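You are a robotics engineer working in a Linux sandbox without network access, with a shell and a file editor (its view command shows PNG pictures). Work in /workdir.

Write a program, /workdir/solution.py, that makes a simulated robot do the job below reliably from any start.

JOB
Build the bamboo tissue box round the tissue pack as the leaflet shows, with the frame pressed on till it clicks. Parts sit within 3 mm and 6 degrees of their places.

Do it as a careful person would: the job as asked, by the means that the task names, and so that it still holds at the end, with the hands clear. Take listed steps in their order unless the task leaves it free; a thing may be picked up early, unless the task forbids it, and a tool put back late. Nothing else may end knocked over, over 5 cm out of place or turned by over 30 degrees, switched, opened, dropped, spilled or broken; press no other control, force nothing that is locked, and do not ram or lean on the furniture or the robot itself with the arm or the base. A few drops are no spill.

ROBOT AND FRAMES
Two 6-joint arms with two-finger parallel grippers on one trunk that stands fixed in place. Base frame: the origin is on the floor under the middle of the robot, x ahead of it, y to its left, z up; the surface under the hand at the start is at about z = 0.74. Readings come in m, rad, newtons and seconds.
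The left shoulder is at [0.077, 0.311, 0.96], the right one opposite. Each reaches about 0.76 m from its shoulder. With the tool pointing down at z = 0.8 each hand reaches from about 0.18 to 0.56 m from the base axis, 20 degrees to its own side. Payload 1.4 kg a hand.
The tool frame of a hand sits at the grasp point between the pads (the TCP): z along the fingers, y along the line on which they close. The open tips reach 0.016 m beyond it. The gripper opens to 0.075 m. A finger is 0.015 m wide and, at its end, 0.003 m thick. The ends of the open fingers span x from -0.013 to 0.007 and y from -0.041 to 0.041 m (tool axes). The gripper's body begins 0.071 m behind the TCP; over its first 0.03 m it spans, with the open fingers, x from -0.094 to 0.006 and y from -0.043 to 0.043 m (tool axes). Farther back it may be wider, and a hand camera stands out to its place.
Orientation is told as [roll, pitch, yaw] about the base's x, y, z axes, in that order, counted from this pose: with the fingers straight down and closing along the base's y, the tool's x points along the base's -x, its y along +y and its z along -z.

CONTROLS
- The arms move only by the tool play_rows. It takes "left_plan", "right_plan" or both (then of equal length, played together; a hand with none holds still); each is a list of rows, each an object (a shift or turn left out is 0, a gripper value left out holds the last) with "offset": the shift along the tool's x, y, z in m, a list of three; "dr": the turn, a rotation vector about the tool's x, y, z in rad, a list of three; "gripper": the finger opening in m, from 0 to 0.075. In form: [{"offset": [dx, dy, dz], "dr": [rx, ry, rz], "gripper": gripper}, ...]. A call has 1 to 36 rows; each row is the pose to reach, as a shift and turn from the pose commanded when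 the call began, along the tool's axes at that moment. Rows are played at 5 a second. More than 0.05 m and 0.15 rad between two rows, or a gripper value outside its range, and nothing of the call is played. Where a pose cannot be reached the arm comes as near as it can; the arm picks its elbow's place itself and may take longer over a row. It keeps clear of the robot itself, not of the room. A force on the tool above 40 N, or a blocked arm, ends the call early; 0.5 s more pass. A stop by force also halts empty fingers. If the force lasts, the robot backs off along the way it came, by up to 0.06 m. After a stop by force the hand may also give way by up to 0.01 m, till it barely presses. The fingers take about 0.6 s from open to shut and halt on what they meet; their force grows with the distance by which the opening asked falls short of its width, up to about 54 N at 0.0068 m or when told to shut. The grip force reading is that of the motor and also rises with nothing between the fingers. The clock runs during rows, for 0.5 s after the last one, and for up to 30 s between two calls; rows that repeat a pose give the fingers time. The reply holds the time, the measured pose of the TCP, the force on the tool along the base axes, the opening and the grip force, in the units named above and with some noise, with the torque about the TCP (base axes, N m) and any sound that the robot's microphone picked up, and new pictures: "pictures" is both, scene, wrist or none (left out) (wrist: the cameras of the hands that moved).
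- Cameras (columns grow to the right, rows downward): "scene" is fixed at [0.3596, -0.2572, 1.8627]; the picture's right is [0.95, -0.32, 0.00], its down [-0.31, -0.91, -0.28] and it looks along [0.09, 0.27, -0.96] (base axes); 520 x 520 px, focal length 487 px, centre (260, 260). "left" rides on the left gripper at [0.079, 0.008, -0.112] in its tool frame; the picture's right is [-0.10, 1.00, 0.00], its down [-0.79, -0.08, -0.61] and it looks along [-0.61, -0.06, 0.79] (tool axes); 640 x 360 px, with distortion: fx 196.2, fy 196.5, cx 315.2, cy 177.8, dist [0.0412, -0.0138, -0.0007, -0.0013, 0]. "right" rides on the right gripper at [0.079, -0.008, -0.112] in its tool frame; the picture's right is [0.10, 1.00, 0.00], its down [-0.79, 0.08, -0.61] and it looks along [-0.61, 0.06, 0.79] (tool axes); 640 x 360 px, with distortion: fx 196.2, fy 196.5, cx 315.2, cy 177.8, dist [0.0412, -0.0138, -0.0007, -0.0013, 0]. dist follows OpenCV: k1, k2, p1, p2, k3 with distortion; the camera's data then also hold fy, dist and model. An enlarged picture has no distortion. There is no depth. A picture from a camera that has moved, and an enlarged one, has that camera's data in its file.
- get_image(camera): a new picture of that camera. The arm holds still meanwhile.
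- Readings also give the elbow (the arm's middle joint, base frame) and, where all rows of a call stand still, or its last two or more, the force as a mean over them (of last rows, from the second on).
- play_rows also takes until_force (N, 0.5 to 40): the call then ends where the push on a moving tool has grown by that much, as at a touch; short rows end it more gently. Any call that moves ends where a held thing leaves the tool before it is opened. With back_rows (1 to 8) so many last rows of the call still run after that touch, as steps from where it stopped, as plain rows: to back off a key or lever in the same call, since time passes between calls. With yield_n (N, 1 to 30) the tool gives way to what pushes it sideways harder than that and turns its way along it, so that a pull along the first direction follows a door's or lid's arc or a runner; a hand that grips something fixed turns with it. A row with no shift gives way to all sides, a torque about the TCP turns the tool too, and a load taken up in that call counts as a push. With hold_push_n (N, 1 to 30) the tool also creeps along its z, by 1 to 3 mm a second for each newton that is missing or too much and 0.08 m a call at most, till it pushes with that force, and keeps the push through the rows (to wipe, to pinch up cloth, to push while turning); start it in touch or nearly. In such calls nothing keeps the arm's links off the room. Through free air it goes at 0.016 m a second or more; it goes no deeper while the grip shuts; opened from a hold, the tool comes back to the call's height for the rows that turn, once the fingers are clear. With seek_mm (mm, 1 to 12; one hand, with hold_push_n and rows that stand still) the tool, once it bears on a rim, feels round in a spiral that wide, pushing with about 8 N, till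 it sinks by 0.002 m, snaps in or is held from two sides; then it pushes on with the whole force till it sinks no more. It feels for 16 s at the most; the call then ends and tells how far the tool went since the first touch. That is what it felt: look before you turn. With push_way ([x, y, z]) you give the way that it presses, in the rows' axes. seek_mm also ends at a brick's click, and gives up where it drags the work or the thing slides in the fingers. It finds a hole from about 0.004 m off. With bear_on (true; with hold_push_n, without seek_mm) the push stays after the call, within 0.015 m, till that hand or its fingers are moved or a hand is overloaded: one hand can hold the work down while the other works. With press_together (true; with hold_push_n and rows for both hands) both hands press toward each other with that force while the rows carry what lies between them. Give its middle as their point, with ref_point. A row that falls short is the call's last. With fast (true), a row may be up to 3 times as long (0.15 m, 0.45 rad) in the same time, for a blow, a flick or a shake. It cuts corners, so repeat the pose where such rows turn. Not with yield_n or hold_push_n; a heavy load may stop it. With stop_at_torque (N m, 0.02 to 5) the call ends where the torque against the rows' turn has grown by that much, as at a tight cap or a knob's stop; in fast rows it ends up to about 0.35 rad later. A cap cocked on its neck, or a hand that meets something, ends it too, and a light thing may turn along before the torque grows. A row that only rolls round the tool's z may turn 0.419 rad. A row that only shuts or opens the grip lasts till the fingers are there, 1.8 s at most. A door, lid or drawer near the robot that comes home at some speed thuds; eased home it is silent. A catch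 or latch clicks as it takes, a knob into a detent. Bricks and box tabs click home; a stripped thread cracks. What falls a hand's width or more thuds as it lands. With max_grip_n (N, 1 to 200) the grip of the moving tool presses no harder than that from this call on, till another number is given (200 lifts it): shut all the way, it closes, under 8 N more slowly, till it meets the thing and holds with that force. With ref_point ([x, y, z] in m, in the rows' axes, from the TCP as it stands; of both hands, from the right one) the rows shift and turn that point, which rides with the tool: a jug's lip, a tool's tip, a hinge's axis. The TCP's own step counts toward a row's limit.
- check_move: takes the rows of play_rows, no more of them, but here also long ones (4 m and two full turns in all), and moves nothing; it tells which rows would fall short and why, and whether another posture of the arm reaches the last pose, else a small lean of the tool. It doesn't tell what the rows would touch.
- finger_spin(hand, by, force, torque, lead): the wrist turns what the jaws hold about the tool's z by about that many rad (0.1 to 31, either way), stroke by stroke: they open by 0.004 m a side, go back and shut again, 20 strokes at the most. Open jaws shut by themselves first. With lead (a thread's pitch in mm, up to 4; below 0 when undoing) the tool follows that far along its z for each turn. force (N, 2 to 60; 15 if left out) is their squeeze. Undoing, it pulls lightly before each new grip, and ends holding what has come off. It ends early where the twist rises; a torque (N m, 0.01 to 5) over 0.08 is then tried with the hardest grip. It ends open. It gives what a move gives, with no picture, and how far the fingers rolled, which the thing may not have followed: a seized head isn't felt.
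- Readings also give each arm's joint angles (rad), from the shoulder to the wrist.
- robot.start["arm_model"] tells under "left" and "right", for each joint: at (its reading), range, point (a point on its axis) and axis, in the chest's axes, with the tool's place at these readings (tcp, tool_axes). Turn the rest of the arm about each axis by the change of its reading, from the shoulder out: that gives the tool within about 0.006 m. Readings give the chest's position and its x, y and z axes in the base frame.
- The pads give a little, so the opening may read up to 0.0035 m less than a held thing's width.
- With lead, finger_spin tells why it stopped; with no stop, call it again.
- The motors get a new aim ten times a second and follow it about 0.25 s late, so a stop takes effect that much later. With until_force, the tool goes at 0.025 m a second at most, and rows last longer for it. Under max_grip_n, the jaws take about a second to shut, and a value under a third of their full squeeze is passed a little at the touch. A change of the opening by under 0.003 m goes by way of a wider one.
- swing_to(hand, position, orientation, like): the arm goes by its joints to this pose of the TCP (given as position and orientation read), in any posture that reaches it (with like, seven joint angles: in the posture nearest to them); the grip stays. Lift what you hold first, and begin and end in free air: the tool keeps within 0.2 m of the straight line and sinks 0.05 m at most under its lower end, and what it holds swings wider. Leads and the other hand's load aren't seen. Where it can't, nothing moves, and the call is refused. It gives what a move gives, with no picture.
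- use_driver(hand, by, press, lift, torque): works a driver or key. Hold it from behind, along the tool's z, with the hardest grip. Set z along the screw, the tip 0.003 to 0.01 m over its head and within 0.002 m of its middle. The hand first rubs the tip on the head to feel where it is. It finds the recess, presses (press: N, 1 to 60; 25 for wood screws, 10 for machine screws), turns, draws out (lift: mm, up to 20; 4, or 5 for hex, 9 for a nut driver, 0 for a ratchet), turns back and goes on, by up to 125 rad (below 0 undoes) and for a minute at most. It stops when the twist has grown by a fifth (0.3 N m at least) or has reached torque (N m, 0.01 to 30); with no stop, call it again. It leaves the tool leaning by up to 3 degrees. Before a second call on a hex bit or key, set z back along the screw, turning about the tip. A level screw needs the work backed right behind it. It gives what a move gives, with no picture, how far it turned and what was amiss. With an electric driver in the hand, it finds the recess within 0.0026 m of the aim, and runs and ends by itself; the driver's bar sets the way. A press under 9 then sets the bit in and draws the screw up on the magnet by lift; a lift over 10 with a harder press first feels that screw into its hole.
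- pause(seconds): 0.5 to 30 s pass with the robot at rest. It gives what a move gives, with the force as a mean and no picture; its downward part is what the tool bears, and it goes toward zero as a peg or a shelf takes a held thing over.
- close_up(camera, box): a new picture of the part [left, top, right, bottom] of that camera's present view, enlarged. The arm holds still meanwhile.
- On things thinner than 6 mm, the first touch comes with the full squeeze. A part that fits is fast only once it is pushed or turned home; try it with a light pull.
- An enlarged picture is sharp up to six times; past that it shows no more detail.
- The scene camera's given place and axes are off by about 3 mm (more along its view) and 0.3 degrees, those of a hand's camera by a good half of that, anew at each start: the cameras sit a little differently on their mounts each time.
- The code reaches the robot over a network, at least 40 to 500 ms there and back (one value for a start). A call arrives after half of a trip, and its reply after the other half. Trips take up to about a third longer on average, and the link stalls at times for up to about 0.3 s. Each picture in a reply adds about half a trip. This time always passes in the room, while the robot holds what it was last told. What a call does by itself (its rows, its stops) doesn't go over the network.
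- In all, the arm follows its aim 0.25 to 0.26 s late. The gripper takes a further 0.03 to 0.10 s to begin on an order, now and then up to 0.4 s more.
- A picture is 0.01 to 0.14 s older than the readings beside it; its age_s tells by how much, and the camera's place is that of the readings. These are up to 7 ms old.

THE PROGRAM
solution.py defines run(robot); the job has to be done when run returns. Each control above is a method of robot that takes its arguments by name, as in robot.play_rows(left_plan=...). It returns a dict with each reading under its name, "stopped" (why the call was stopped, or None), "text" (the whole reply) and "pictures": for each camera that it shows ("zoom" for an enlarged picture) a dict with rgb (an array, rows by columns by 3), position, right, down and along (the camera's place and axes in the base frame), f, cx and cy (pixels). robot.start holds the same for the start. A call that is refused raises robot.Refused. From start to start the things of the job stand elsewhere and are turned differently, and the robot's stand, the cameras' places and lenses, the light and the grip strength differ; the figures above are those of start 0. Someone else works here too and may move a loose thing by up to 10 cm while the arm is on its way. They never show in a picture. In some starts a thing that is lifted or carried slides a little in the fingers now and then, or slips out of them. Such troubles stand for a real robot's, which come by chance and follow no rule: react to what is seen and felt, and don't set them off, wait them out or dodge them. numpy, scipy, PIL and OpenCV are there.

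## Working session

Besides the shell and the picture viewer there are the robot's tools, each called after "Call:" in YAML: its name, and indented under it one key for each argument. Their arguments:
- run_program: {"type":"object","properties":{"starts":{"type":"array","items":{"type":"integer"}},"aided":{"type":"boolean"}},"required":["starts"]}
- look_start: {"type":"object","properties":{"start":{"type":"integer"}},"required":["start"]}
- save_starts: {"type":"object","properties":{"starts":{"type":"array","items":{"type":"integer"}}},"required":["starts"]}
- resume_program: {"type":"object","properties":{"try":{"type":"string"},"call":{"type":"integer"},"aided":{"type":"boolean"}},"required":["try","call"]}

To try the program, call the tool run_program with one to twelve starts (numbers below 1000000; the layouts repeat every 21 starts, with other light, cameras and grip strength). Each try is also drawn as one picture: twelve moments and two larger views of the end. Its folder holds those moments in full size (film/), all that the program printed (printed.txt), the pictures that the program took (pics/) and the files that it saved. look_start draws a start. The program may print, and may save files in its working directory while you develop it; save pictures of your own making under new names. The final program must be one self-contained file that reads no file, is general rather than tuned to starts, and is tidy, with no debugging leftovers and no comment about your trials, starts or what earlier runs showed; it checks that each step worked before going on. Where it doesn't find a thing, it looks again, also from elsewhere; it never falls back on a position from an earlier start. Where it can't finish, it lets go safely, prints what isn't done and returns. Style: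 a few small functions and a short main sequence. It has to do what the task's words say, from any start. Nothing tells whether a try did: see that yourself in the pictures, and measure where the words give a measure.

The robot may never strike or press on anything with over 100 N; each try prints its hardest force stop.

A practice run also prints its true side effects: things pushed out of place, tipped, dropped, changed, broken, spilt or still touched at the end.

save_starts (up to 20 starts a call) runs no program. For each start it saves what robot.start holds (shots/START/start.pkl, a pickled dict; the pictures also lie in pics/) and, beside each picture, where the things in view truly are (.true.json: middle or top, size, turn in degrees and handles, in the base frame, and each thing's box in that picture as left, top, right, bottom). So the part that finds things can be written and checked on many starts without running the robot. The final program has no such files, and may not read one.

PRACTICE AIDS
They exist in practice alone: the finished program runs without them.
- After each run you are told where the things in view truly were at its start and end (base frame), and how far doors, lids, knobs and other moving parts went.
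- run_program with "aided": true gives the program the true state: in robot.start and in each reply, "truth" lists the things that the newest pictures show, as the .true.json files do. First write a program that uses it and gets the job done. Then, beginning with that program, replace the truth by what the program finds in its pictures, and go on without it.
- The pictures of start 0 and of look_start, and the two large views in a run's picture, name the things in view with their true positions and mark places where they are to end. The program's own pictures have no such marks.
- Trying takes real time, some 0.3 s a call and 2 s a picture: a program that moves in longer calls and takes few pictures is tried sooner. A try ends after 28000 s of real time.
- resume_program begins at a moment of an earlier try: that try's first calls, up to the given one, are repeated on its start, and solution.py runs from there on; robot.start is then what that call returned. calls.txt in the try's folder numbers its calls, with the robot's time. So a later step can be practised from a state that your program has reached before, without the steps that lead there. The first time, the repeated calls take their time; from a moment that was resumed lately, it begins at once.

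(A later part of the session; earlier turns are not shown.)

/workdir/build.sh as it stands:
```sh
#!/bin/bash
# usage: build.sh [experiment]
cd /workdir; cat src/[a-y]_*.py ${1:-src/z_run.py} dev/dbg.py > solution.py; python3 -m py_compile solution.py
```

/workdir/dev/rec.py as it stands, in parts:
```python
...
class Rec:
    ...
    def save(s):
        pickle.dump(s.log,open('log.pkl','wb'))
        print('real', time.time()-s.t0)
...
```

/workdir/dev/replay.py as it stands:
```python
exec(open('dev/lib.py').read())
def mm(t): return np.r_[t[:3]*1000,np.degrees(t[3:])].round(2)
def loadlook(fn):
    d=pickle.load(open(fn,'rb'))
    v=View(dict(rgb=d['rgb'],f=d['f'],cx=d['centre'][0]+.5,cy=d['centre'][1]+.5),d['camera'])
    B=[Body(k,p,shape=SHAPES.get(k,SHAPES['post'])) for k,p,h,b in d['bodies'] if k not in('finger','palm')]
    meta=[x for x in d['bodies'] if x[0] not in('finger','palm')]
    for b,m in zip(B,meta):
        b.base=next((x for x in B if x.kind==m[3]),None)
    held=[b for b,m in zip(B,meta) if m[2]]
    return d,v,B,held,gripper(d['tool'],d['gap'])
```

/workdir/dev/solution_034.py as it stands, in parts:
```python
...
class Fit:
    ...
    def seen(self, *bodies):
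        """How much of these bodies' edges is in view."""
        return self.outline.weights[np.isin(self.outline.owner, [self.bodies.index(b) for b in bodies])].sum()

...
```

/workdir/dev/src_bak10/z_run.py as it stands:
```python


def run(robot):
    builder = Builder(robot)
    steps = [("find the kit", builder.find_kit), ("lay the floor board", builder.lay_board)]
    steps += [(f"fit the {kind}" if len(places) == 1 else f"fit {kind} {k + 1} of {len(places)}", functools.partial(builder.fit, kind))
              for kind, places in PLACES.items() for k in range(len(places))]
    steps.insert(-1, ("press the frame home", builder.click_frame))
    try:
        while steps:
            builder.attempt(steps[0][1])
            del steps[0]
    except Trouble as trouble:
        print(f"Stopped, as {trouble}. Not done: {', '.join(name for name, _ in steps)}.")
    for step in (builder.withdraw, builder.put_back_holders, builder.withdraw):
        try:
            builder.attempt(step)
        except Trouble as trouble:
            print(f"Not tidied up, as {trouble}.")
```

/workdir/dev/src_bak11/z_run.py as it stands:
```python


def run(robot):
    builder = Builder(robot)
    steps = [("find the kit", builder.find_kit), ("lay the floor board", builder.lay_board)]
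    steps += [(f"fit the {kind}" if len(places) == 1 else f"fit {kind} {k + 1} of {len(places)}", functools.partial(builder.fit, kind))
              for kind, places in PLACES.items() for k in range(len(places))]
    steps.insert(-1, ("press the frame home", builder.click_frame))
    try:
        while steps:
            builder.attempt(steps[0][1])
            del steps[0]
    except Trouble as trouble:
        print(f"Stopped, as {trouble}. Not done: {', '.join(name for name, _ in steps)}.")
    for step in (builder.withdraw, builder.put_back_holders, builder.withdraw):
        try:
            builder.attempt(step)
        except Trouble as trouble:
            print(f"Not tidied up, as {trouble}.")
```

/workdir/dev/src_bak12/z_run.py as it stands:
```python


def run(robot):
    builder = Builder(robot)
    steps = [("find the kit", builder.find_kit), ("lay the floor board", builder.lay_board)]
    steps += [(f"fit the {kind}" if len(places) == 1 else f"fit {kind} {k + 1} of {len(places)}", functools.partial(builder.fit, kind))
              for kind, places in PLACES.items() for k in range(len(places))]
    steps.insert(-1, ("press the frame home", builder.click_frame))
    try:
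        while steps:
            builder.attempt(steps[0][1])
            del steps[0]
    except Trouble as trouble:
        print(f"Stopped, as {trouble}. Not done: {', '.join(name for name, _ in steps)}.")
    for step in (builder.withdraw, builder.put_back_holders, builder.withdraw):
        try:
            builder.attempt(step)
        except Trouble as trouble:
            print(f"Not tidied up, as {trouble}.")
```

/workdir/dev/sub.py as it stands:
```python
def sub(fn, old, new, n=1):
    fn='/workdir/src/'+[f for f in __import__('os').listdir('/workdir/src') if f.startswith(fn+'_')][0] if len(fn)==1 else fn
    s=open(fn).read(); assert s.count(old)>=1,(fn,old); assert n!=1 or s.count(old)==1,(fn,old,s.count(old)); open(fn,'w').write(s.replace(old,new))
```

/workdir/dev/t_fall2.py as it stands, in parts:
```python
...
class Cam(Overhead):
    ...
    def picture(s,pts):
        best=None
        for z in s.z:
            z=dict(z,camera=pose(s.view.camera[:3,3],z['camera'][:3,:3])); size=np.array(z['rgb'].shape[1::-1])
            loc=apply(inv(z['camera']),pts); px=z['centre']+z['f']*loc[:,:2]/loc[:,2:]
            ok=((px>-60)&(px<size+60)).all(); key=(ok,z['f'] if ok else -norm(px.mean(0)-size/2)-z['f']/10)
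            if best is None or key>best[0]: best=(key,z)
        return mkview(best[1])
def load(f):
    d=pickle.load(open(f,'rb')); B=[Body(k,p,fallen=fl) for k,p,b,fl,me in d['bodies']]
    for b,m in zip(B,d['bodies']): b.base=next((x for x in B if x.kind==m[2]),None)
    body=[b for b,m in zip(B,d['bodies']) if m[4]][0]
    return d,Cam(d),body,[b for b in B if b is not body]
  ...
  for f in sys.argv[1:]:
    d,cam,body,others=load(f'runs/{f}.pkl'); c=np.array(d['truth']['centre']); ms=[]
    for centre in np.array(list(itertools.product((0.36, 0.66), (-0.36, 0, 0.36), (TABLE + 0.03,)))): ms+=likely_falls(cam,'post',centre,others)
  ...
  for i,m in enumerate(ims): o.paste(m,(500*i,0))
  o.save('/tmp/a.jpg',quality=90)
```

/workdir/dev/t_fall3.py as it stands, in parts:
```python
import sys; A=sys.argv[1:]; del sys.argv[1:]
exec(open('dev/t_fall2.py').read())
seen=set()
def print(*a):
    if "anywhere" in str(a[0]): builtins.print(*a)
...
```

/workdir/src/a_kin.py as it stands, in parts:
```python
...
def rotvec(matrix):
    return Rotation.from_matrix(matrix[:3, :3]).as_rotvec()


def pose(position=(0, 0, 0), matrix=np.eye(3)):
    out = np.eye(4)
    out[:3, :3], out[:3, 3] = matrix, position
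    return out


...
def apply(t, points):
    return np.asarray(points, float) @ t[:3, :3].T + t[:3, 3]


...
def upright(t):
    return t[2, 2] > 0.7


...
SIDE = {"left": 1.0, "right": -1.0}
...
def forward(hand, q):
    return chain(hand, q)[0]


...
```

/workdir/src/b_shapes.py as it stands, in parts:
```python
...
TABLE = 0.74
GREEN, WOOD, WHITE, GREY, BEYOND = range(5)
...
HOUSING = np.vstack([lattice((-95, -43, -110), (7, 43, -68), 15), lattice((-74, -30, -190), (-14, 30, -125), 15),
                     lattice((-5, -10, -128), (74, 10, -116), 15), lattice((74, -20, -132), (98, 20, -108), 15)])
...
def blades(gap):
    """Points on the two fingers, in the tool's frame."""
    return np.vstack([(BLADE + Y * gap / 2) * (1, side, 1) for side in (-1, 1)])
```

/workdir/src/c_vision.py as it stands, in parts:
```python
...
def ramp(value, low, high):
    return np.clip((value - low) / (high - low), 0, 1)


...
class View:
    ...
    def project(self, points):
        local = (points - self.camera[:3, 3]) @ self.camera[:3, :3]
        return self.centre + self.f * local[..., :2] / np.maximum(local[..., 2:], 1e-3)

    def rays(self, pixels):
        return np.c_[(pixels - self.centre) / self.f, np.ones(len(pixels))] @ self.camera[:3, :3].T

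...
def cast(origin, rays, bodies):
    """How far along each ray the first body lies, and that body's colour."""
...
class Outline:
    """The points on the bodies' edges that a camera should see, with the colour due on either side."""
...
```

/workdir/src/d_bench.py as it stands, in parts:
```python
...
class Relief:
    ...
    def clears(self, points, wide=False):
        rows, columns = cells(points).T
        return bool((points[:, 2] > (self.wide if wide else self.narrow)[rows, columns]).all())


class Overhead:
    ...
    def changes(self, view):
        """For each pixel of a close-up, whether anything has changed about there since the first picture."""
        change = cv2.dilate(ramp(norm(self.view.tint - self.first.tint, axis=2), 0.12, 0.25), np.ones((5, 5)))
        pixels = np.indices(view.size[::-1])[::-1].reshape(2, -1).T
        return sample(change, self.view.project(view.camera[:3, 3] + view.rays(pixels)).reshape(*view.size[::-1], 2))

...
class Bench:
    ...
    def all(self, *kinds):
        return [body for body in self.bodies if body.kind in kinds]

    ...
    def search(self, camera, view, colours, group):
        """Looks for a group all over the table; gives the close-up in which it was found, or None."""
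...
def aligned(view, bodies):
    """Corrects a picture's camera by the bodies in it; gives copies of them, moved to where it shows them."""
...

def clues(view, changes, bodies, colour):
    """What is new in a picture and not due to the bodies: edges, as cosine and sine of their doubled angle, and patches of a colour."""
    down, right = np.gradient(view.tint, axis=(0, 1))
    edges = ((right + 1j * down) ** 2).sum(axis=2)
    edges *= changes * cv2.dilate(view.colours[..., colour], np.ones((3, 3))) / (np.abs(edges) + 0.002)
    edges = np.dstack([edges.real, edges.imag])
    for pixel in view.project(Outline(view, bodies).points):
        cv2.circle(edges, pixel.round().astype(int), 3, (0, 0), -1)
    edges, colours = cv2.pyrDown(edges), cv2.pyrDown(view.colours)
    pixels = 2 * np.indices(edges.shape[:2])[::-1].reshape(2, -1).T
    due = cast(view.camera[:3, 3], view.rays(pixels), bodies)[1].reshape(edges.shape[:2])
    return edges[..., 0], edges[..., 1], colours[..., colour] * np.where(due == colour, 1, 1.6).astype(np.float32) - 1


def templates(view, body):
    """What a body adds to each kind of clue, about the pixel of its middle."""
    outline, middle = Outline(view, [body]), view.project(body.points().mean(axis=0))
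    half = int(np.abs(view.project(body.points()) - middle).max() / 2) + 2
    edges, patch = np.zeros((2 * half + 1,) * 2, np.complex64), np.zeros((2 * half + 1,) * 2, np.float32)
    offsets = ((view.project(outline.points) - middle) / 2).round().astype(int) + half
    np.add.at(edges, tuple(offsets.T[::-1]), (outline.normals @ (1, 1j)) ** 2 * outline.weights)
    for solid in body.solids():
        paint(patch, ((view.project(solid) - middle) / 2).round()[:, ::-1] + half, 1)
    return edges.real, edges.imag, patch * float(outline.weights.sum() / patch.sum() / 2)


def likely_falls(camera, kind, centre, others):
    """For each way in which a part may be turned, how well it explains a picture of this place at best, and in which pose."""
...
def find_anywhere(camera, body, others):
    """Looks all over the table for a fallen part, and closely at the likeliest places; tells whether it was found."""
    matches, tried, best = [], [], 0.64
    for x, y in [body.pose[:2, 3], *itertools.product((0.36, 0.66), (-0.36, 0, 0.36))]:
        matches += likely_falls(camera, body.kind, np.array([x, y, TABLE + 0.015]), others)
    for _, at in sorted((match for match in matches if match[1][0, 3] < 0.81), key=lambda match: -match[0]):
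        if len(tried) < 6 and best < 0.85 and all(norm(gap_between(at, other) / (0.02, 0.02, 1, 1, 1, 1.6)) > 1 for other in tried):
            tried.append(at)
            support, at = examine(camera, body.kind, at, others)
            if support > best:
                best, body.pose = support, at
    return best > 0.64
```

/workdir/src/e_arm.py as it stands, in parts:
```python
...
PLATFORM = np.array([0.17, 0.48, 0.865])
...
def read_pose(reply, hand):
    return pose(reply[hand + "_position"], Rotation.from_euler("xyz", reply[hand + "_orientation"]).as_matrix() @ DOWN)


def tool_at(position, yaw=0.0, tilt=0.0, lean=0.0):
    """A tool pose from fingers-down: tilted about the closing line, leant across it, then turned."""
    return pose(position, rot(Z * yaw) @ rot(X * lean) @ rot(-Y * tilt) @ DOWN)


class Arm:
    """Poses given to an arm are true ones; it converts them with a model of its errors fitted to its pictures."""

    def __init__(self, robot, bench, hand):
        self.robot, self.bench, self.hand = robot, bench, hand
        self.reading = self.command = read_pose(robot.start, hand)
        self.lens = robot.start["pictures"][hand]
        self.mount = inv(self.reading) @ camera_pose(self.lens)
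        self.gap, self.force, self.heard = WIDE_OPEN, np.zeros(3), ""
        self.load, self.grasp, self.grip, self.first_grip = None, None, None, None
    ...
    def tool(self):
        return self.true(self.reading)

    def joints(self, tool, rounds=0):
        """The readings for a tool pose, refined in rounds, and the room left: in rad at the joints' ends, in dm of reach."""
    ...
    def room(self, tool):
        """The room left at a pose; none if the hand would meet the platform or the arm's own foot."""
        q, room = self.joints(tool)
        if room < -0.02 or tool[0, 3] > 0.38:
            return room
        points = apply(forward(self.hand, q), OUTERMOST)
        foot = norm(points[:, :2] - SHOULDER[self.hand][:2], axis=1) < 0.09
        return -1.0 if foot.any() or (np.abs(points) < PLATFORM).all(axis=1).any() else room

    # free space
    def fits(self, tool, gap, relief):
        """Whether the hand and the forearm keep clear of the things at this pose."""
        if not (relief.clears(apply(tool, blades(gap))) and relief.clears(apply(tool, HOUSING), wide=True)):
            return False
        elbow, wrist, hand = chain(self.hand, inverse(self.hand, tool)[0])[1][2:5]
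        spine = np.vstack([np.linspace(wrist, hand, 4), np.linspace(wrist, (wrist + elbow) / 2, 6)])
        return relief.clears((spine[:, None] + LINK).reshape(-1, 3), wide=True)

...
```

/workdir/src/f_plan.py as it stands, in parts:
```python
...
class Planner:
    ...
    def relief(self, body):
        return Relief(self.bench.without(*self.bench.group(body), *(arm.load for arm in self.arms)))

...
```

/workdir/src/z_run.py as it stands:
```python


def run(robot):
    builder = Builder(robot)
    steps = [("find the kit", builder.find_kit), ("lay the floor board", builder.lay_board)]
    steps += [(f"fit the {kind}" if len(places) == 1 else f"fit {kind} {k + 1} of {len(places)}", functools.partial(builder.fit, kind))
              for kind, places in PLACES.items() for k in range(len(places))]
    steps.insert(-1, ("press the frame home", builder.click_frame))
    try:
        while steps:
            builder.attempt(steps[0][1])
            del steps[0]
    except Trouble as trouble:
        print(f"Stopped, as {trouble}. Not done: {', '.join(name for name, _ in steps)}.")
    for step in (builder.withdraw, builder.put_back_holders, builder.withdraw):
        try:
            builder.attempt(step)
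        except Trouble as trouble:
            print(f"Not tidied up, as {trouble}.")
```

```bash
cd /workdir && cat > dev/e19.py <<'EOF'


import re
def run(robot):
    for hand in ('left','right'):
        cur=read_pose(robot.start,hand); s=SIDE[hand]
        def low(x,y,yaw,tilt=0):
            ps=[tool_at((0.3,0.15*s,0.96),yaw*s,tilt),tool_at((x,y*s,0.93),yaw*s,tilt),tool_at((x,y*s,0.74),yaw*s,tilt)]
            rows=[{"offset":(inv(cur)@p)[:3,3].tolist(),"dr":rotvec(inv(cur)@p).tolist(),"gripper":0.02} for p in ps]
            t=robot.check_move(**{hand+'_plan':rows})['text']
            if (x,y)==(0.14,0.0): print(t)
            m=re.search(r"row 3: ([^;]*); short by ([\d.]+)",t)
            return '  -  ' if not m else f"{740+float(m[2])*1000:4.0f}"+('b' if 'body' in m[1] else '?')
        for yaw in ((0,-math.pi/4,-math.pi/2,-3*math.pi/4,math.pi/4) if hand=='left' else (-3*math.pi/4,math.pi/4)):
            print(hand,'yaw',round(math.degrees(yaw)),'tool x',tool_at((0,0,0),yaw*s)[:3,0])
            ys=(-0.08,-0.04,0.0,0.04,0.08,0.14)
            for x in (0.10,0.14,0.16,0.18,0.2,0.21,0.22,0.24,0.26,0.28):
                print(x,*[low(x,y,yaw) for y in ys])
EOF
./build.sh dev/e19.py
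```

```text
(no output)
```

Call:
run_program:
  starts: [12]
  aided: true

```text
start 12: the program ran to its end; ended at 59 s after 420 calls; force stops 0; side effects: none; picture: runs/037_start12/film.png
truly, at the start (base frame, m): floor board middle [0.322, -0.024, 0.751], turned 163.0 degrees; grooved post middle [0.49, 0.313, 0.794], turned -75.0 degrees; grooved post middle [0.504, 0.26, 0.794], turned 15.0 degrees; grooved post middle [0.518, 0.206, 0.794], turned 15.0 degrees; grooved post middle [0.532, 0.153, 0.794], turned 105.0 degrees; short panel middle [0.488, -0.199, 0.783], turned -88.0 degrees; short panel middle [0.53, -0.197, 0.783], turned -88.0 degrees; long panel middle [0.572, -0.195, 0.783], turned -88.0 degrees; long panel middle [0.614, -0.194, 0.783], turned -88.0 degrees; tissue pack middle [0.665, 0.329, 0.765], turned 145.0 degrees; press plate middle [0.503, 0.452, 0.745], turned 81.0 degrees; slotted lid middle [0.621, 0.013, 0.747], turned -101.0 degrees; box frame middle [0.614, -0.364, 0.746], turned -84.0 degrees; panel rack middle [0.551, -0.196, 0.75], turned -88.0 degrees; post stand middle [0.511, 0.233, 0.749], turned -75.0 degrees
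truly, at the end (base frame, m): floor board middle [0.322, -0.024, 0.751], turned 163.0 degrees; grooved post middle [0.49, 0.313, 0.794], turned -75.0 degrees; grooved post middle [0.504, 0.26, 0.794], turned 15.0 degrees; grooved post middle [0.518, 0.206, 0.794], turned 15.0 degrees; grooved post middle [0.532, 0.153, 0.794], turned 105.0 degrees; short panel middle [0.488, -0.199, 0.783], turned -88.0 degrees; short panel middle [0.53, -0.197, 0.783], turned -88.0 degrees; long panel middle [0.572, -0.195, 0.783], turned -88.0 degrees; long panel middle [0.614, -0.194, 0.783], turned -88.0 degrees; tissue pack middle [0.665, 0.329, 0.765], turned 145.0 degrees; press plate middle [0.503, 0.452, 0.745], turned 81.0 degrees; slotted lid middle [0.621, 0.013, 0.747], turned -101.0 degrees; box frame middle [0.614, -0.364, 0.746], turned -84.0 degrees; panel rack middle [0.551, -0.196, 0.75], turned -88.0 degrees; post stand middle [0.511, 0.233, 0.749], turned -75.0 degrees
```

```bash
cd /workdir && cat runs/037_start12/out.txt | cut -c1-400
```

```text
left yaw 0 tool x [-1.  0.  0.]
0.1   -    875b  875b  874b  874b  874b
left hand would fall short: row 3 (row 3: the arm would meet the robot's body; short by 0.134 m and 0.0 rad; no clear posture reaches the last pose from here)
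0.14   -    875b  874b  876b  876b  876b
0.16   -    874b  874b  876b  876b  876b
0.18   -    877?  753b  753b  753b  753b
0.2   -     -    753b  753b  753b  753b
0.21   -     -    912?  753b  753b  753b
0.22   -     -    913?  753b  753b  753b
0.24   -     -    913?  753b  753b  753b
0.26   -     -    915?   -     -     -  
0.28   -     -    912?   -     -     -  
left yaw -45 tool x [-0.71  0.71  0.  ]
0.1   -    875b  875b  874b  874b  874b
left hand would fall short: row 3 (row 3: the arm would meet the robot's body; short by 0.134 m and 0.0 rad; no clear posture reaches the last pose from here)
0.14   -     -    874b  876b  876b  876b
0.16   -     -    874b  876b  876b  876b
0.18   -     -    876b  876b  876b  876b
0.2   -     -    909?  847b  850b  848b
0.21   -     -    916?  812b  812b  813b
0.22   -     -    927?  753b  753b  753b
0.24   -     -     -     -     -     -  
0.26   -     -     -     -     -     -  
0.28   -     -     -     -     -     -  
left yaw -90 tool x [-0.  1.  0.]
0.1   -    874b  874b  874b  874b  874b
left hand would fall short: row 3 (row 3: the arm would meet the robot's body; short by 0.134 m and 0.0 rad; no clear posture reaches the last pose from here)
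0.14   -     -    874b  874b  874b  874b
0.16   -     -    874b  874b  874b  874b
0.18   -     -    874b  874b  874b  874b
0.2   -     -    874b  874b  874b  874b
0.21   -     -    853b  851b  849b  853b
0.22   -     -    825b  824b  824b  824b
0.24   -     -    926?   -     -     -  
0.26   -     -     -    915?   -     -  
0.28   -     -     -    917?   -     -  
left yaw -135 tool x [0.71 0.71 0.  ]
0.1  874b  875b  875b  875b  875b  875b
left hand would fall short: row 3 (row 3: the arm would meet the robot's body; short by 0.135 m and 0.0 rad; no clear posture reaches the last pose from here)
0.14  875b  875b  875b  876b  876b  876b
0.16   -    875b  875b  876b  876b  874b
0.18   -     -    876b  876b  874b  874b
0.2   -     -    867b  867b  867b  867b
0.21   -     -    855b  854b  854b  855b
0.22   -     -    843b  841b  842b  843b
0.24   -     -    823b  822b  822b  822b
0.26   -     -    903?  810b  811b  811b
0.28   -     -    916?   -     -     -  
left yaw 45 tool x [-0.71 -0.71  0.  ]
0.1   -     -     -    874b  874b  874b
left hand would fall short: row 3 (row 3: the arm would meet the robot's body; short by 0.134 m and 0.0 rad; no clear posture reaches the last pose from here)
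0.14  875b  875b  874b  876b  876b  876b
0.16  875b  874b  874b  876b  876b  876b
0.18  875b  874b  876b  876b  876b  876b
0.2  917?  852b  848b  848b  850b  850b
0.21   -    915?  814b  812b  812b  813b
0.22   -    918?  752b  753b  753b  753b
0.24   -    921?  750b  749b  747b  747b
0.26   -    922?   -     -     -     -  
0.28   -    922?   -     -     -     -  
right yaw -135 tool x [ 0.71 -0.71  0.  ]
0.1  874b  875b  875b  875b  875b  875b
right hand would fall short: row 3 (row 3: the arm would meet the robot's body; short by 0.135 m and 0.0 rad; no clear posture reaches the last pose from here)
0.14  875b  875b  875b  876b  876b  876b
0.16  875b  875b  875b  876b  876b  875b
0.18  875b  875b  876b  876b  875b  875b
0.2  866b  866b  867b  867b  867b  867b
0.21  854b  854b  853b  852b  854b  855b
0.22  842b  842b  841b  841b  841b  843b
0.24  821b  823b  821b  822b  822b  822b
0.26  810b  811b  811b  810b  811b  811b
0.28   -     -     -     -     -     -  
right yaw 45 tool x [-0.71  0.71  0.  ]
0.1   -     -     -    876b  876b  876b
right hand would fall short: row 3 (row 3: the arm would meet the robot's body; short by 0.136 m and 0.0 rad; no clear posture reaches the last pose from here)
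0.14  874b  874b  876b  876b  876b  876b
0.16  874b  876b  876b  876b  876b  877b
0.18  874b  876b  876b  876b  877b  877b
0.2  848b  844b  845b  845b  845b  844b
0.21  811b  811b  809b  811b  811b  813b
0.22  753b  753b  753b  753b  753b  755b
0.24  749b  749b  747b  746b  747b  747b
0.26   -     -     -     -     -     -  
0.28   -     -     -     -     -     -  
real 60 cpu 1
```

```bash
cd /workdir && export OMP_NUM_THREADS=1 OPENBLAS_NUM_THREADS=1; sed -n 180,224p src/b_shapes.py; python3 - <<'EOF'
exec(open('dev/replay.py').read())
def lim(x,yaw,gap,P=(0.17,0.865)):
    p=apply(tool_at((x,0,0),math.radians(yaw)),np.vstack([blades(gap),HOUSING])); p=p[p[:,0]<P[0]]
    return round((P[1]-p[:,2].min())*1000) if len(p) else 0
for P in ((0.17,0.865),(0.162,0.86)):
  for yaw in (0,-45,-90,-135):
    print(yaw,[lim(x,yaw,0.075,P) for x in (0.16,0.18,0.2,0.21,0.22,0.24,0.26,0.28)])
  print(lim(0.2042,-135,0.0192,P))
EOF
cat dev/mockall.sh
```

```text
    def __init__(self, kind, at, base=None, shape=None, fallen=False):
        self.kind, self.pose, self.base, self.shape, self.fallen = kind, at, base, shape or SHAPES[kind], fallen

    def solids(self):
        return [apply(self.pose, corners) for corners in self.shape.corners]

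    def points(self):
        return np.vstack(self.solids())


def gripper(tool, gap):
    fingers = [Body("finger", tool @ pose(Y * side * gap / 2), shape=FINGERS[side]) for side in (-1, 1)]
    return fingers + [Body("palm", tool, shape=PALM)]


def lattice(low, high, spacing):
    """Points on the faces of a box."""
    axes = [np.linspace(a, b, math.ceil((b - a) / spacing) + 1) for a, b in zip(low, high)]
    points = np.array(list(itertools.product(*axes)))
    return points[((points == low) | (points == high)).any(axis=1)] / 1000


@functools.cache
def hull_points(kind):
    """Points all over the box round a part."""
    corners = np.vstack(SHAPES[kind].corners) * 1000
    return lattice(np.minimum(corners.min(axis=0), 0), corners.max(axis=0), 9)


def make_blade():
    heights, backs, thicknesses = np.array(FINGER[::-1]).T
    levels = (TIP * 1000, 8, 2, -4, -10, -16, -23, -30, -36, -42, -47, -58)
    return np.vstack([lattice((np.interp(z, heights, backs), 0, z), (6.5, np.interp(z, heights, thicknesses), z), 8) for z in levels])


BLADE = make_blade()
HOUSING = np.vstack([lattice((-95, -43, -110), (7, 43, -68), 15), lattice((-74, -30, -190), (-14, 30, -125), 15),
                     lattice((-5, -10, -128), (74, 10, -116), 15), lattice((74, -20, -132), (98, 20, -108), 15)])
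LINK = 0.04 * np.array([(0, 0, -1)] + [(0.8 * math.cos(a), 0.8 * math.sin(a), -0.6) for a in np.arange(8) * math.pi / 4])


def blades(gap):
    """Points on the two fingers, in the tool's frame."""
    return np.vstack([(BLADE + Y * gap / 2) * (1, side, 1) for side in (-1, 1)])
0 [881, 757, 757, 757, 757, 757, 757, 0]
-45 [881, 881, 881, 842, 757, 757, 0, 0]
-90 [881, 881, 881, 881, 842, 0, 0, 0]
-135 [881, 881, 881, 867, 855, 835, 823, 818]
849
0 [876, 752, 752, 752, 752, 752, 0, 0]
-45 [876, 876, 844, 813, 752, 752, 0, 0]
-90 [876, 876, 876, 844, 824, 0, 0, 0]
-135 [876, 876, 862, 850, 844, 824, 818, 0]
837
export OMP_NUM_THREADS=1 OPENBLAS_NUM_THREADS=1; cd /workdir
python3 dev/mock.py 0 1 2 3 4 5 6 7 8 > /tmp/m1.txt & python3 dev/mock.py 9 10 11 12 13 14 15 16 17 18 19 209 > /tmp/m2.txt; wait; cat /tmp/m1.txt /tmp/m2.txt | sed 's/post ([^|]*| //g; s/post-[^|]*| //g; s/TOW rack right \[[^]]*\]/T/g; s/\.[0-9][0-9][0-9]//g; s/  */ /g' | cut -c1-360
```

```bash
cd /workdir && export OMP_NUM_THREADS=1 OPENBLAS_NUM_THREADS=1; for r in 026 027 028 029 030 031 032 033 035 036; do echo "$r ($(ls -d runs/${r}_* | wc -l), drops $(cat runs/${r}_*/out.txt | grep -c ^DROP)): $(cat runs/${r}_*/out.txt | grep '^TROUBLE\|^Stopped' | cut -c9-50 | sort | uniq -c | tr -s ' ' | tr '\n' ';')"; done
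python3 - <<'EOF'
exec(open('dev/sub.py').read())
sub('e','''        return -1.0 if foot.any() or (np.abs(points) < PLATFORM).all(axis=1).any() else room
''','''        return -1.0 if foot.any() or in_platform(points) else room
''')
sub('e','''class Arm:
''','''def in_platform(points):
    return (np.abs(points) < PLATFORM).all(axis=1).any()


class Arm:
''')
sub('e','''        """Whether the hand and the forearm keep clear of the things at this pose."""
        if not (relief.clears(apply(tool, blades(gap))) and relief.clears(apply(tool, HOUSING), wide=True)):
            return False
''','''        """Whether the hand and the forearm keep clear of the things, and the fingers of the platform, at this pose."""
        if not (relief.clears(apply(tool, blades(gap))) and relief.clears(apply(tool, HOUSING), wide=True)):
            return False
        if tool[0, 3] < 0.33 and in_platform(apply(forward(self.hand, self.joints(tool)[0]), blades(gap))):
            return False
''')
EOF
./build.sh; time bash dev/mockall.sh
```

```text
026 (12, drops 0):  1 as the long has fallen over and cannot be; 1 as the pack is not where it was. Not done; 2 it found no way there; nothing moved; 2 the board slipped out; 1 the fingers did not close on the plate; 1 the frame is not where it was; 1 the lid is not where it was; 1 the long does not go in; 4 the long has fallen over and cannot be set; 5 the pack is not where it was;
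027 (0, drops 0): 
028 (0, drops 0): 
029 (0, drops 0): 
030 (12, drops 0):  1 as no way up. Not done: fit long 2 of 2, ; 1 as not found: plate. Not done: find the k; 1 as the long does not go in. Not done: fit; 4 no way up; 4 not found: plate; 2 stopped in row 18 (right hand): the force ; 3 stopped in row 20 (right hand): the force ; 1 the board is not where it was; 11 the long does not go in; 1 the long does not sit in its place; 1 the pack has been moved; 2 the pack is not where it was; 2 the plate slipped out; 1 the way is out of reach;
031 (12, drops 0):  1 the board slipped out; 2 the fingers met something above the rack; 1 the frame is not where it was; 1 the lid is not where it was; 2 the post faces another way; 1 the short slipped out; 1 the way is out of reach;
032 (12, drops 0):  1 as the fingers did not close on the short; 1 as the post is not where it was. Not done; 2 no hand can get at the short; 1 something lies under the pack; 1 the board is not where it was; 3 the board slipped out; 2 the fingers did not close on the short; 1 the lid slipped out; 2 the pack slipped out; 1 the plate does not sit in its place; 1 the post does not sit in its place; 2 the post faces another way; 1 the post has been moved; 4 the post is not where it was; 3 the post slipped out; 2 the short does not go in; 1 the short does not sit in its place; 1 the stand is not where it was;
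033 (12, drops 28):  1 as no hand can get at the post. Not done:; 1 as the fingers did not close on the long.; 1 as the long has been moved. Not done: fit; 4 as the long is not where it was. Not done; 3 as the post has fallen over and cannot be; 1 as the post is not where it was. Not done; 4 no hand can get at the post; 1 the board is not where it was; 7 the fingers did not close on the long; 4 the fingers met something above the rack; 1 the long does not sit in its place; 1 the long has been moved; 17 the long is not where it was; 7 the long slipped out; 1 the pack is not where it was; 2 the pack slipped out; 2 the post does not go in; 7 the post faces another way; 1 the post has been moved; 12 the post has fallen over and cannot be set; 6 the post is not where it was; 23 the post slipped out;
035 (12, drops 46):  1 as no way up. Not done: post, post, post.; 2 as the post has fallen over and cannot be; 4 no way up; 2 the board is not where it was; 1 the board slipped out; 2 the pack is not where it was; 4 the post does not go in; 2 the post does not sit in its place; 3 the post faces another way; 2 the post has been moved; 5 the post has fallen over and cannot be set; 1 the post is not where it was; 46 the post slipped out;
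036 (12, drops 48):  1 as the post does not go in. Not done: pos; 2 as the post is not where it was. Not done; 1 the board is not where it was; 3 the board slipped out; 1 the pack does not sit in its place; 1 the pack is not where it was; 4 the post does not go in; 9 the post faces another way; 1 the post has been moved; 9 the post is not where it was; 48 the post slipped out;
## 0 robot 770s cpu 56s: pack-- | PULL left [-105 -28 0. ] 0.92 | pack (L0.92, 0.8) (L0.9, 0.95) | RAKE lid- | RAKE lid- | RAKE lid- | RAKE lid- | lid-- | PULL right [-104. 0. 0.] 0.92 | lid (R0.99, 0.7) (R0.99, 0.7)
## 1 robot 847s cpu 26s: board (L0.91, 0.8) (L0.86, 0.8) | pack-- | PULL right [-105 28 0. ] 1.02 | pack-- | PULL right [-100 -26 0. ] 0.6 | plate (L1.29, 0.8) (L1.11, 0.8) | lid (L1.14, 0.8) (L1.14, 0.8)
## 2 robot 800s cpu 32s: pack (R1.11, 0.95) (R0.73, 0.8) | RAKE lid (0.8) | plate-- | PULL left [-52. 90 0. ] 0.75 | plate-- | PULL left [-69 69 0. ] 0.55 | plate-- | PULL left [-68. 0. 0.] 0.3 | lid (L1.14, 0.8) (L1.14, 0.8)
## 3 robot 764s cpu 18s: pack-- | PULL left [-104. 0. 0.] 0.75 | RAKE lid (1.02) | long (R0.5, 0.7)- | T | T
## 4 robot 823s cpu 13s: plate-- | PULL left [-104. 0. 0.] 0.8 | plate (L0.84, 0.8) (L0.8, 0.4) | T | T | lid (L0.99, 0.7) (L0.99, 0.7) | T
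## 5 robot 818s cpu 12s: pack (L1.41, 0.8) (L1.19, 0.95) | T | T | T | lid (L0.99, 0.7) (L0.99, 0.7) | T
## 6 robot 694s cpu 9s: pack- (R1.24, 0.95) | lid (R0.5, 0.7)-
## 7 robot 896s cpu 79s: pack-- | PULL right [-100 -26 0. ] 0.75 | RAKE lid (1.02) | plate-- | PULL left [-104. 0. 0.] 0.8 | plate-- | PULL left [-94 -25 0. ] 0.55 | T | frame-- | PULL right [-100 26 0. ] 0.8 | frame (R0.69, 0.7)- | lid-- | PULL left [-104. 0. 0.] 0.8 | T
## 8 robot 786s cpu 55s: CLEAR plate [ 0.38 -0.2 ] | board-- | PULL left [-73 73 0. ] 0.8 | board (L0.77, 0.8) (L0.77, 0.8) | long (R0.68, 0.55)- | lid-- | PULL right [-52. -90 0. ] 0.8 | lid (R0.64, 0.8)-
## 9 robot 789s cpu 19s: pack-- | PULL left [-25 -94 0. ] 0.75 | pack-- | PULL left [-94 -54.5 0. ] 0.8 | pack-- | PULL left [-83. 0. 0.] 0.55 | plate (L0.64, 0.8)- | T | T
## 10 robot 749s cpu 10s: pack-- | PULL left [-74. 0. 0.] 0.55 | plate (L0.64, 0.8)- | T | lid (L0.52, 0.2)- | T
## 11 robot 761s cpu 12s: plate-- | PULL left [-100 -26 0. ] 0.75 | T | T | T
## 12 robot 751s cpu 9s: T | lid (R0.95, 0.8) (R1.14, 0.8) | T
## 13 robot 768s cpu 50s: plate-- | PULL left [-100 26 0. ] 0.8 | plate-- | PULL left [-49. 84.87 0. ] 0.55 | plate (L0.57, 0.2)- | lid (L1.14, 0.8) (L1.14, 0.8)
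## 14 robot 794s cpu 12s: T | long (L0.64, 0.8)- | T | lid (L0.99, 0.7) (L0.99, 0.7) | T
## 15 robot 808s cpu 17s: CLEAR plate [0.42 0.2 ] | pack- (R1.11, 0.95) | RAKE lid (0.8) | lid (L1.14, 0.8) (L1.14, 0.8)
## 16 robot 834s cpu 31s: RAKE lid (0.92) | plate (L0.72, 0.8) (L0.72, 0.8) | T | lid-- | PULL left [-104. 0. 0.] 0.8 | lid (L0.8, 0.55) (L0.8, 0.55) | T
## 17 robot 728s cpu 8s: board (L0.88, 0.8) (L1.2, 0.8) | lid (L1.14, 0.8) (L1.14, 0.8)
## 18 robot 756s cpu 8s: plate (L0.66, 0.8)- | T | lid (L0.99, 0.7) (L0.99, 0.7) | T
## 19 robot 762s cpu 10s: board (L0.57, 0.7)- | T | T | lid (L0.8, 0.55) (L0.8, 0.55) | T
## 209 robot 827s cpu 15s: pack- (R1.88, 0.95) | RAKE lid (0.8) | T | lid (L0.99, 0.7) (L0.99, 0.7) | Tls: cannot access 'runs/027_*': No such file or directory
cat: 'runs/027_*/out.txt': No such file or directory
cat: 'runs/027_*/out.txt': No such file or directory
ls: cannot access 'runs/028_*': No such file or directory
cat: 'runs/028_*/out.txt': No such file or directory
cat: 'runs/028_*/out.txt': No such file or directory
ls: cannot access 'runs/029_*': No such file or directory
cat: 'runs/029_*/out.txt': No such file or directory
cat: 'runs/029_*/out.txt': No such file or directory

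real	5m1.000s
user	8m11.980s
sys	0m4.614s
```

```bash
cd /workdir && export OMP_NUM_THREADS=1 OPENBLAS_NUM_THREADS=1; python3 - <<'EOF'
exec(open('dev/sub.py').read())
sub('d','''    due = cast(view.camera[:3, 3], view.rays(pixels), bodies)[1].reshape(edges.shape[:2])
    return edges[..., 0], edges[..., 1], colours[..., colour] * np.where(due == colour, 1, 1.6).astype(np.float32) - 1
''','''    rays = view.rays(pixels)
    depths, due = (values.reshape(edges.shape[:2]) for values in cast(view.camera[:3, 3], rays, bodies))
    pale_tops = np.abs(view.camera[2, 3] + depths * rays[:, 2].reshape(due.shape) - TABLE - 0.018) < 0.003
    light = np.where(pale_tops, cv2.pyrDown(view.tint[..., 1]), -9)
    dark = ramp(cv2.morphologyEx(light, cv2.MORPH_DILATE, np.ones((25, 25))) - light, 0.2, 0.4) * pale_tops
    return edges[..., 0], edges[..., 1], colours[..., colour] * (1 + 0.6 * np.maximum(due != colour, dark)) - 1
''')
sub('d','''    for _, at in sorted((match for match in matches if match[1][0, 3] < 0.81), key=lambda match: -match[0]):
''','''    matches = [(peak / (0.3 + norm((at - body.pose)[:2, 3])), at) for peak, at in matches if at[0, 3] < 0.81]
    for _, at in sorted(matches, key=lambda match: -match[0]):
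''')
EOF
cat > dev/t_fall6.py <<'EOF'
import sys; A=sys.argv[1:]; del sys.argv[1:]
exec(open('dev/t_fall2.py').read())
ims=[]
for f in A:
    d,cam,body,others=load(f'runs/{f}.pkl'); c=np.array(d['truth']['centre'])
    centre=np.r_[body.pose[:2,3],TABLE+.015]
    view = cam.picture(centre + 0.24 * np.array([X, -X, Y, -Y]))
    im = clues(view, cam.changes(view), aligned(view, others), WOOD)
    builtins.print(view.f,view.size,im[2].dtype)
    a=np.dstack([np.hypot(im[0],im[1])*255,(im[2]+1)*150,0*im[2]]).clip(0,255).astype(np.uint8)
    ims.append(np.vstack([view.rgb,cv2.resize(a,view.rgb.shape[1::-1],interpolation=cv2.INTER_NEAREST)]))
    ms=sorted(likely_falls(cam,'post',centre,others),key=lambda m:-m[0]); seen=[]
    for s,at in ms:
        m=apply(at,Z*.0365)
        if len(seen)<5 and all(norm(m-o)>.015 or u!=upright(at) for o,u in seen): seen.append((m,upright(at))); builtins.print('  ',round(s,1),upright(at),((m-c)*1000).round())
Image.fromarray(np.hstack(ims)).save('/tmp/a.jpg',quality=90)
EOF
python3 dev/t_fall6.py 036_start9/fall04 036_start17/fall03 036_start12/fall04
```

```text
1492.3 [520 520] float32
   45.6 False [  5.  27. -49.]
   33.1 False [ -9.  -6. -49.]
   24.2 True [ -7.   4. -12.]
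   12.7 False [-22. -19. -49.]
   3.1 False [-10.  15. -49.]
1412.7 [520 520] float32
   51.5 False [ 20.  -4. -13.]
   51.1 False [  6. -16. -13.]
   32.3 True [ 17. -13.  24.]
   30.3 True [-1. -4. 24.]
   25.4 True [ -7. -27.  24.]
1210.0 [520 520] float32
   49.2 False [ 17.  -5. -13.]
   26.8 False [ 11.   9. -13.]
   18.1 False [-161. -160.  -13.]
   13.7 False [-201. -171.  -13.]
   12.3 False [-215. -178.  -13.]
```

View /tmp/a.jpg

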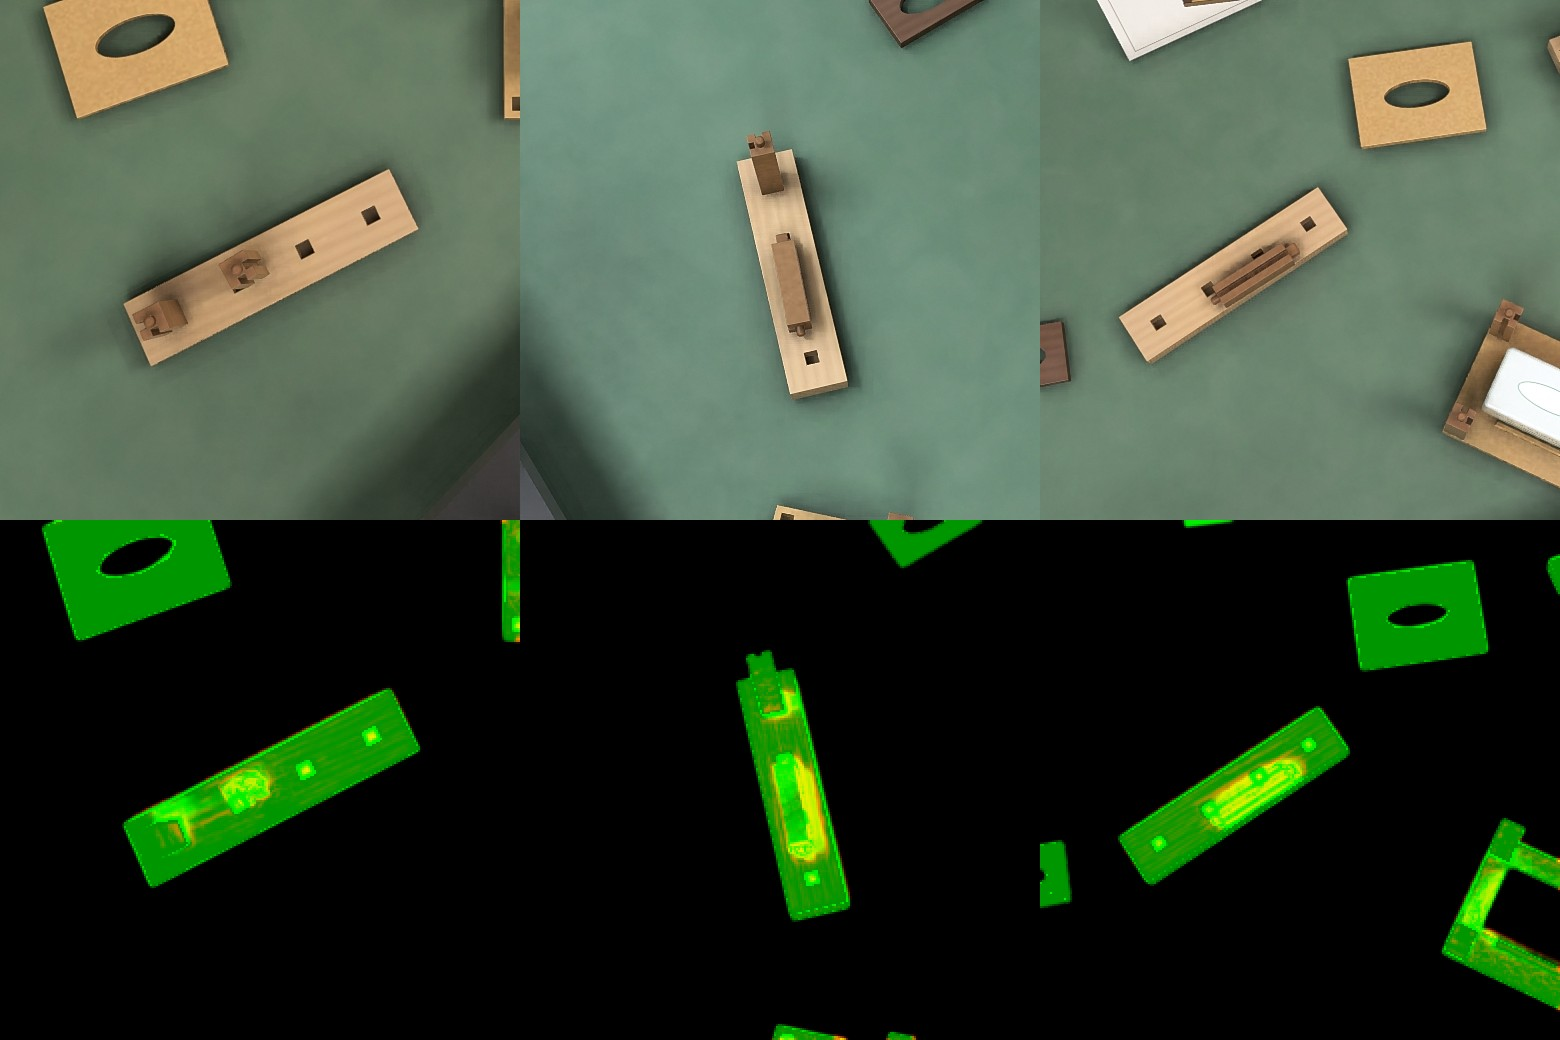

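```bash
cd /workdir && export OMP_NUM_THREADS=1 OPENBLAS_NUM_THREADS=1; python3 - <<'EOF'
exec(open('dev/sub.py').read())
s=open('src/d_bench.py').read()
i=s.index('def clues'); j=s.index('def templates')
s=s[:i]+'''def clues(view, changes, bodies, colour):
    """What is new in a picture and not due to the bodies: edges, as cosine and sine of their doubled angle, and patches of a colour."""
    down, right = np.gradient(view.tint, axis=(0, 1))
    edges = ((right + 1j * down) ** 2).sum(axis=2)
    slopes = np.abs(edges).astype(np.float32) ** 0.5
    sharp = ramp(cv2.morphologyEx(slopes, cv2.MORPH_TOPHAT, np.ones((7, 7))), 0.015, 0.08)
    edges *= changes * sharp * cv2.dilate(view.colours[..., colour], np.ones((3, 3))) / (np.abs(edges) + 1e-9)
    edges = np.dstack([edges.real, edges.imag])
    for pixel in view.project(Outline(view, bodies).points):
        cv2.circle(edges, pixel.round().astype(int), 3, (0, 0), -1)
    edges, colours = cv2.pyrDown(edges), cv2.pyrDown(view.colours)
    pixels = 2 * np.indices(edges.shape[:2])[::-1].reshape(2, -1).T
    due = cast(view.camera[:3, 3], view.rays(pixels), bodies)[1].reshape(edges.shape[:2])
    return edges[..., 0], edges[..., 1], colours[..., colour] * np.where(due == colour, 1, 1.6).astype(np.float32) - 1


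'''+s[j:]
open('src/d_bench.py','w').write(s)
EOF
sed -i 's/,0\*im\[2\]\])/,cv2.pyrDown((view.tint[...,0]-view.tint[...,1]-.35)*1000)])/' dev/t_fall6.py; python3 dev/t_fall6.py 036_start9/fall04 036_start17/fall03 036_start12/fall04
```

```text
1492.3 [520 520] float32
   16.6 False [  5.  25. -49.]
   14.6 False [ -2.  11. -49.]
   12.2 True [ -7.   4. -12.]
   10.5 False [-12. -21. -49.]
   1.5 False [ -34. -254.  -49.]
1412.7 [520 520] float32
   26.2 False [ -2.  -6. -13.]
   25.3 False [ 23.   5. -13.]
   16.9 True [-1. -4. 24.]
   16.4 True [ -9. -26.  24.]
   15.2 True [ 19. -10.  23.]
1210.0 [520 520] float32
   23.2 False [  7.  -2. -13.]
   19.1 False [ 22.  -5. -13.]
   7.4 False [ 16.  11. -13.]
   5.0 False [-216. -177.  -13.]
   4.2 False [-242. -193.  -13.]
```

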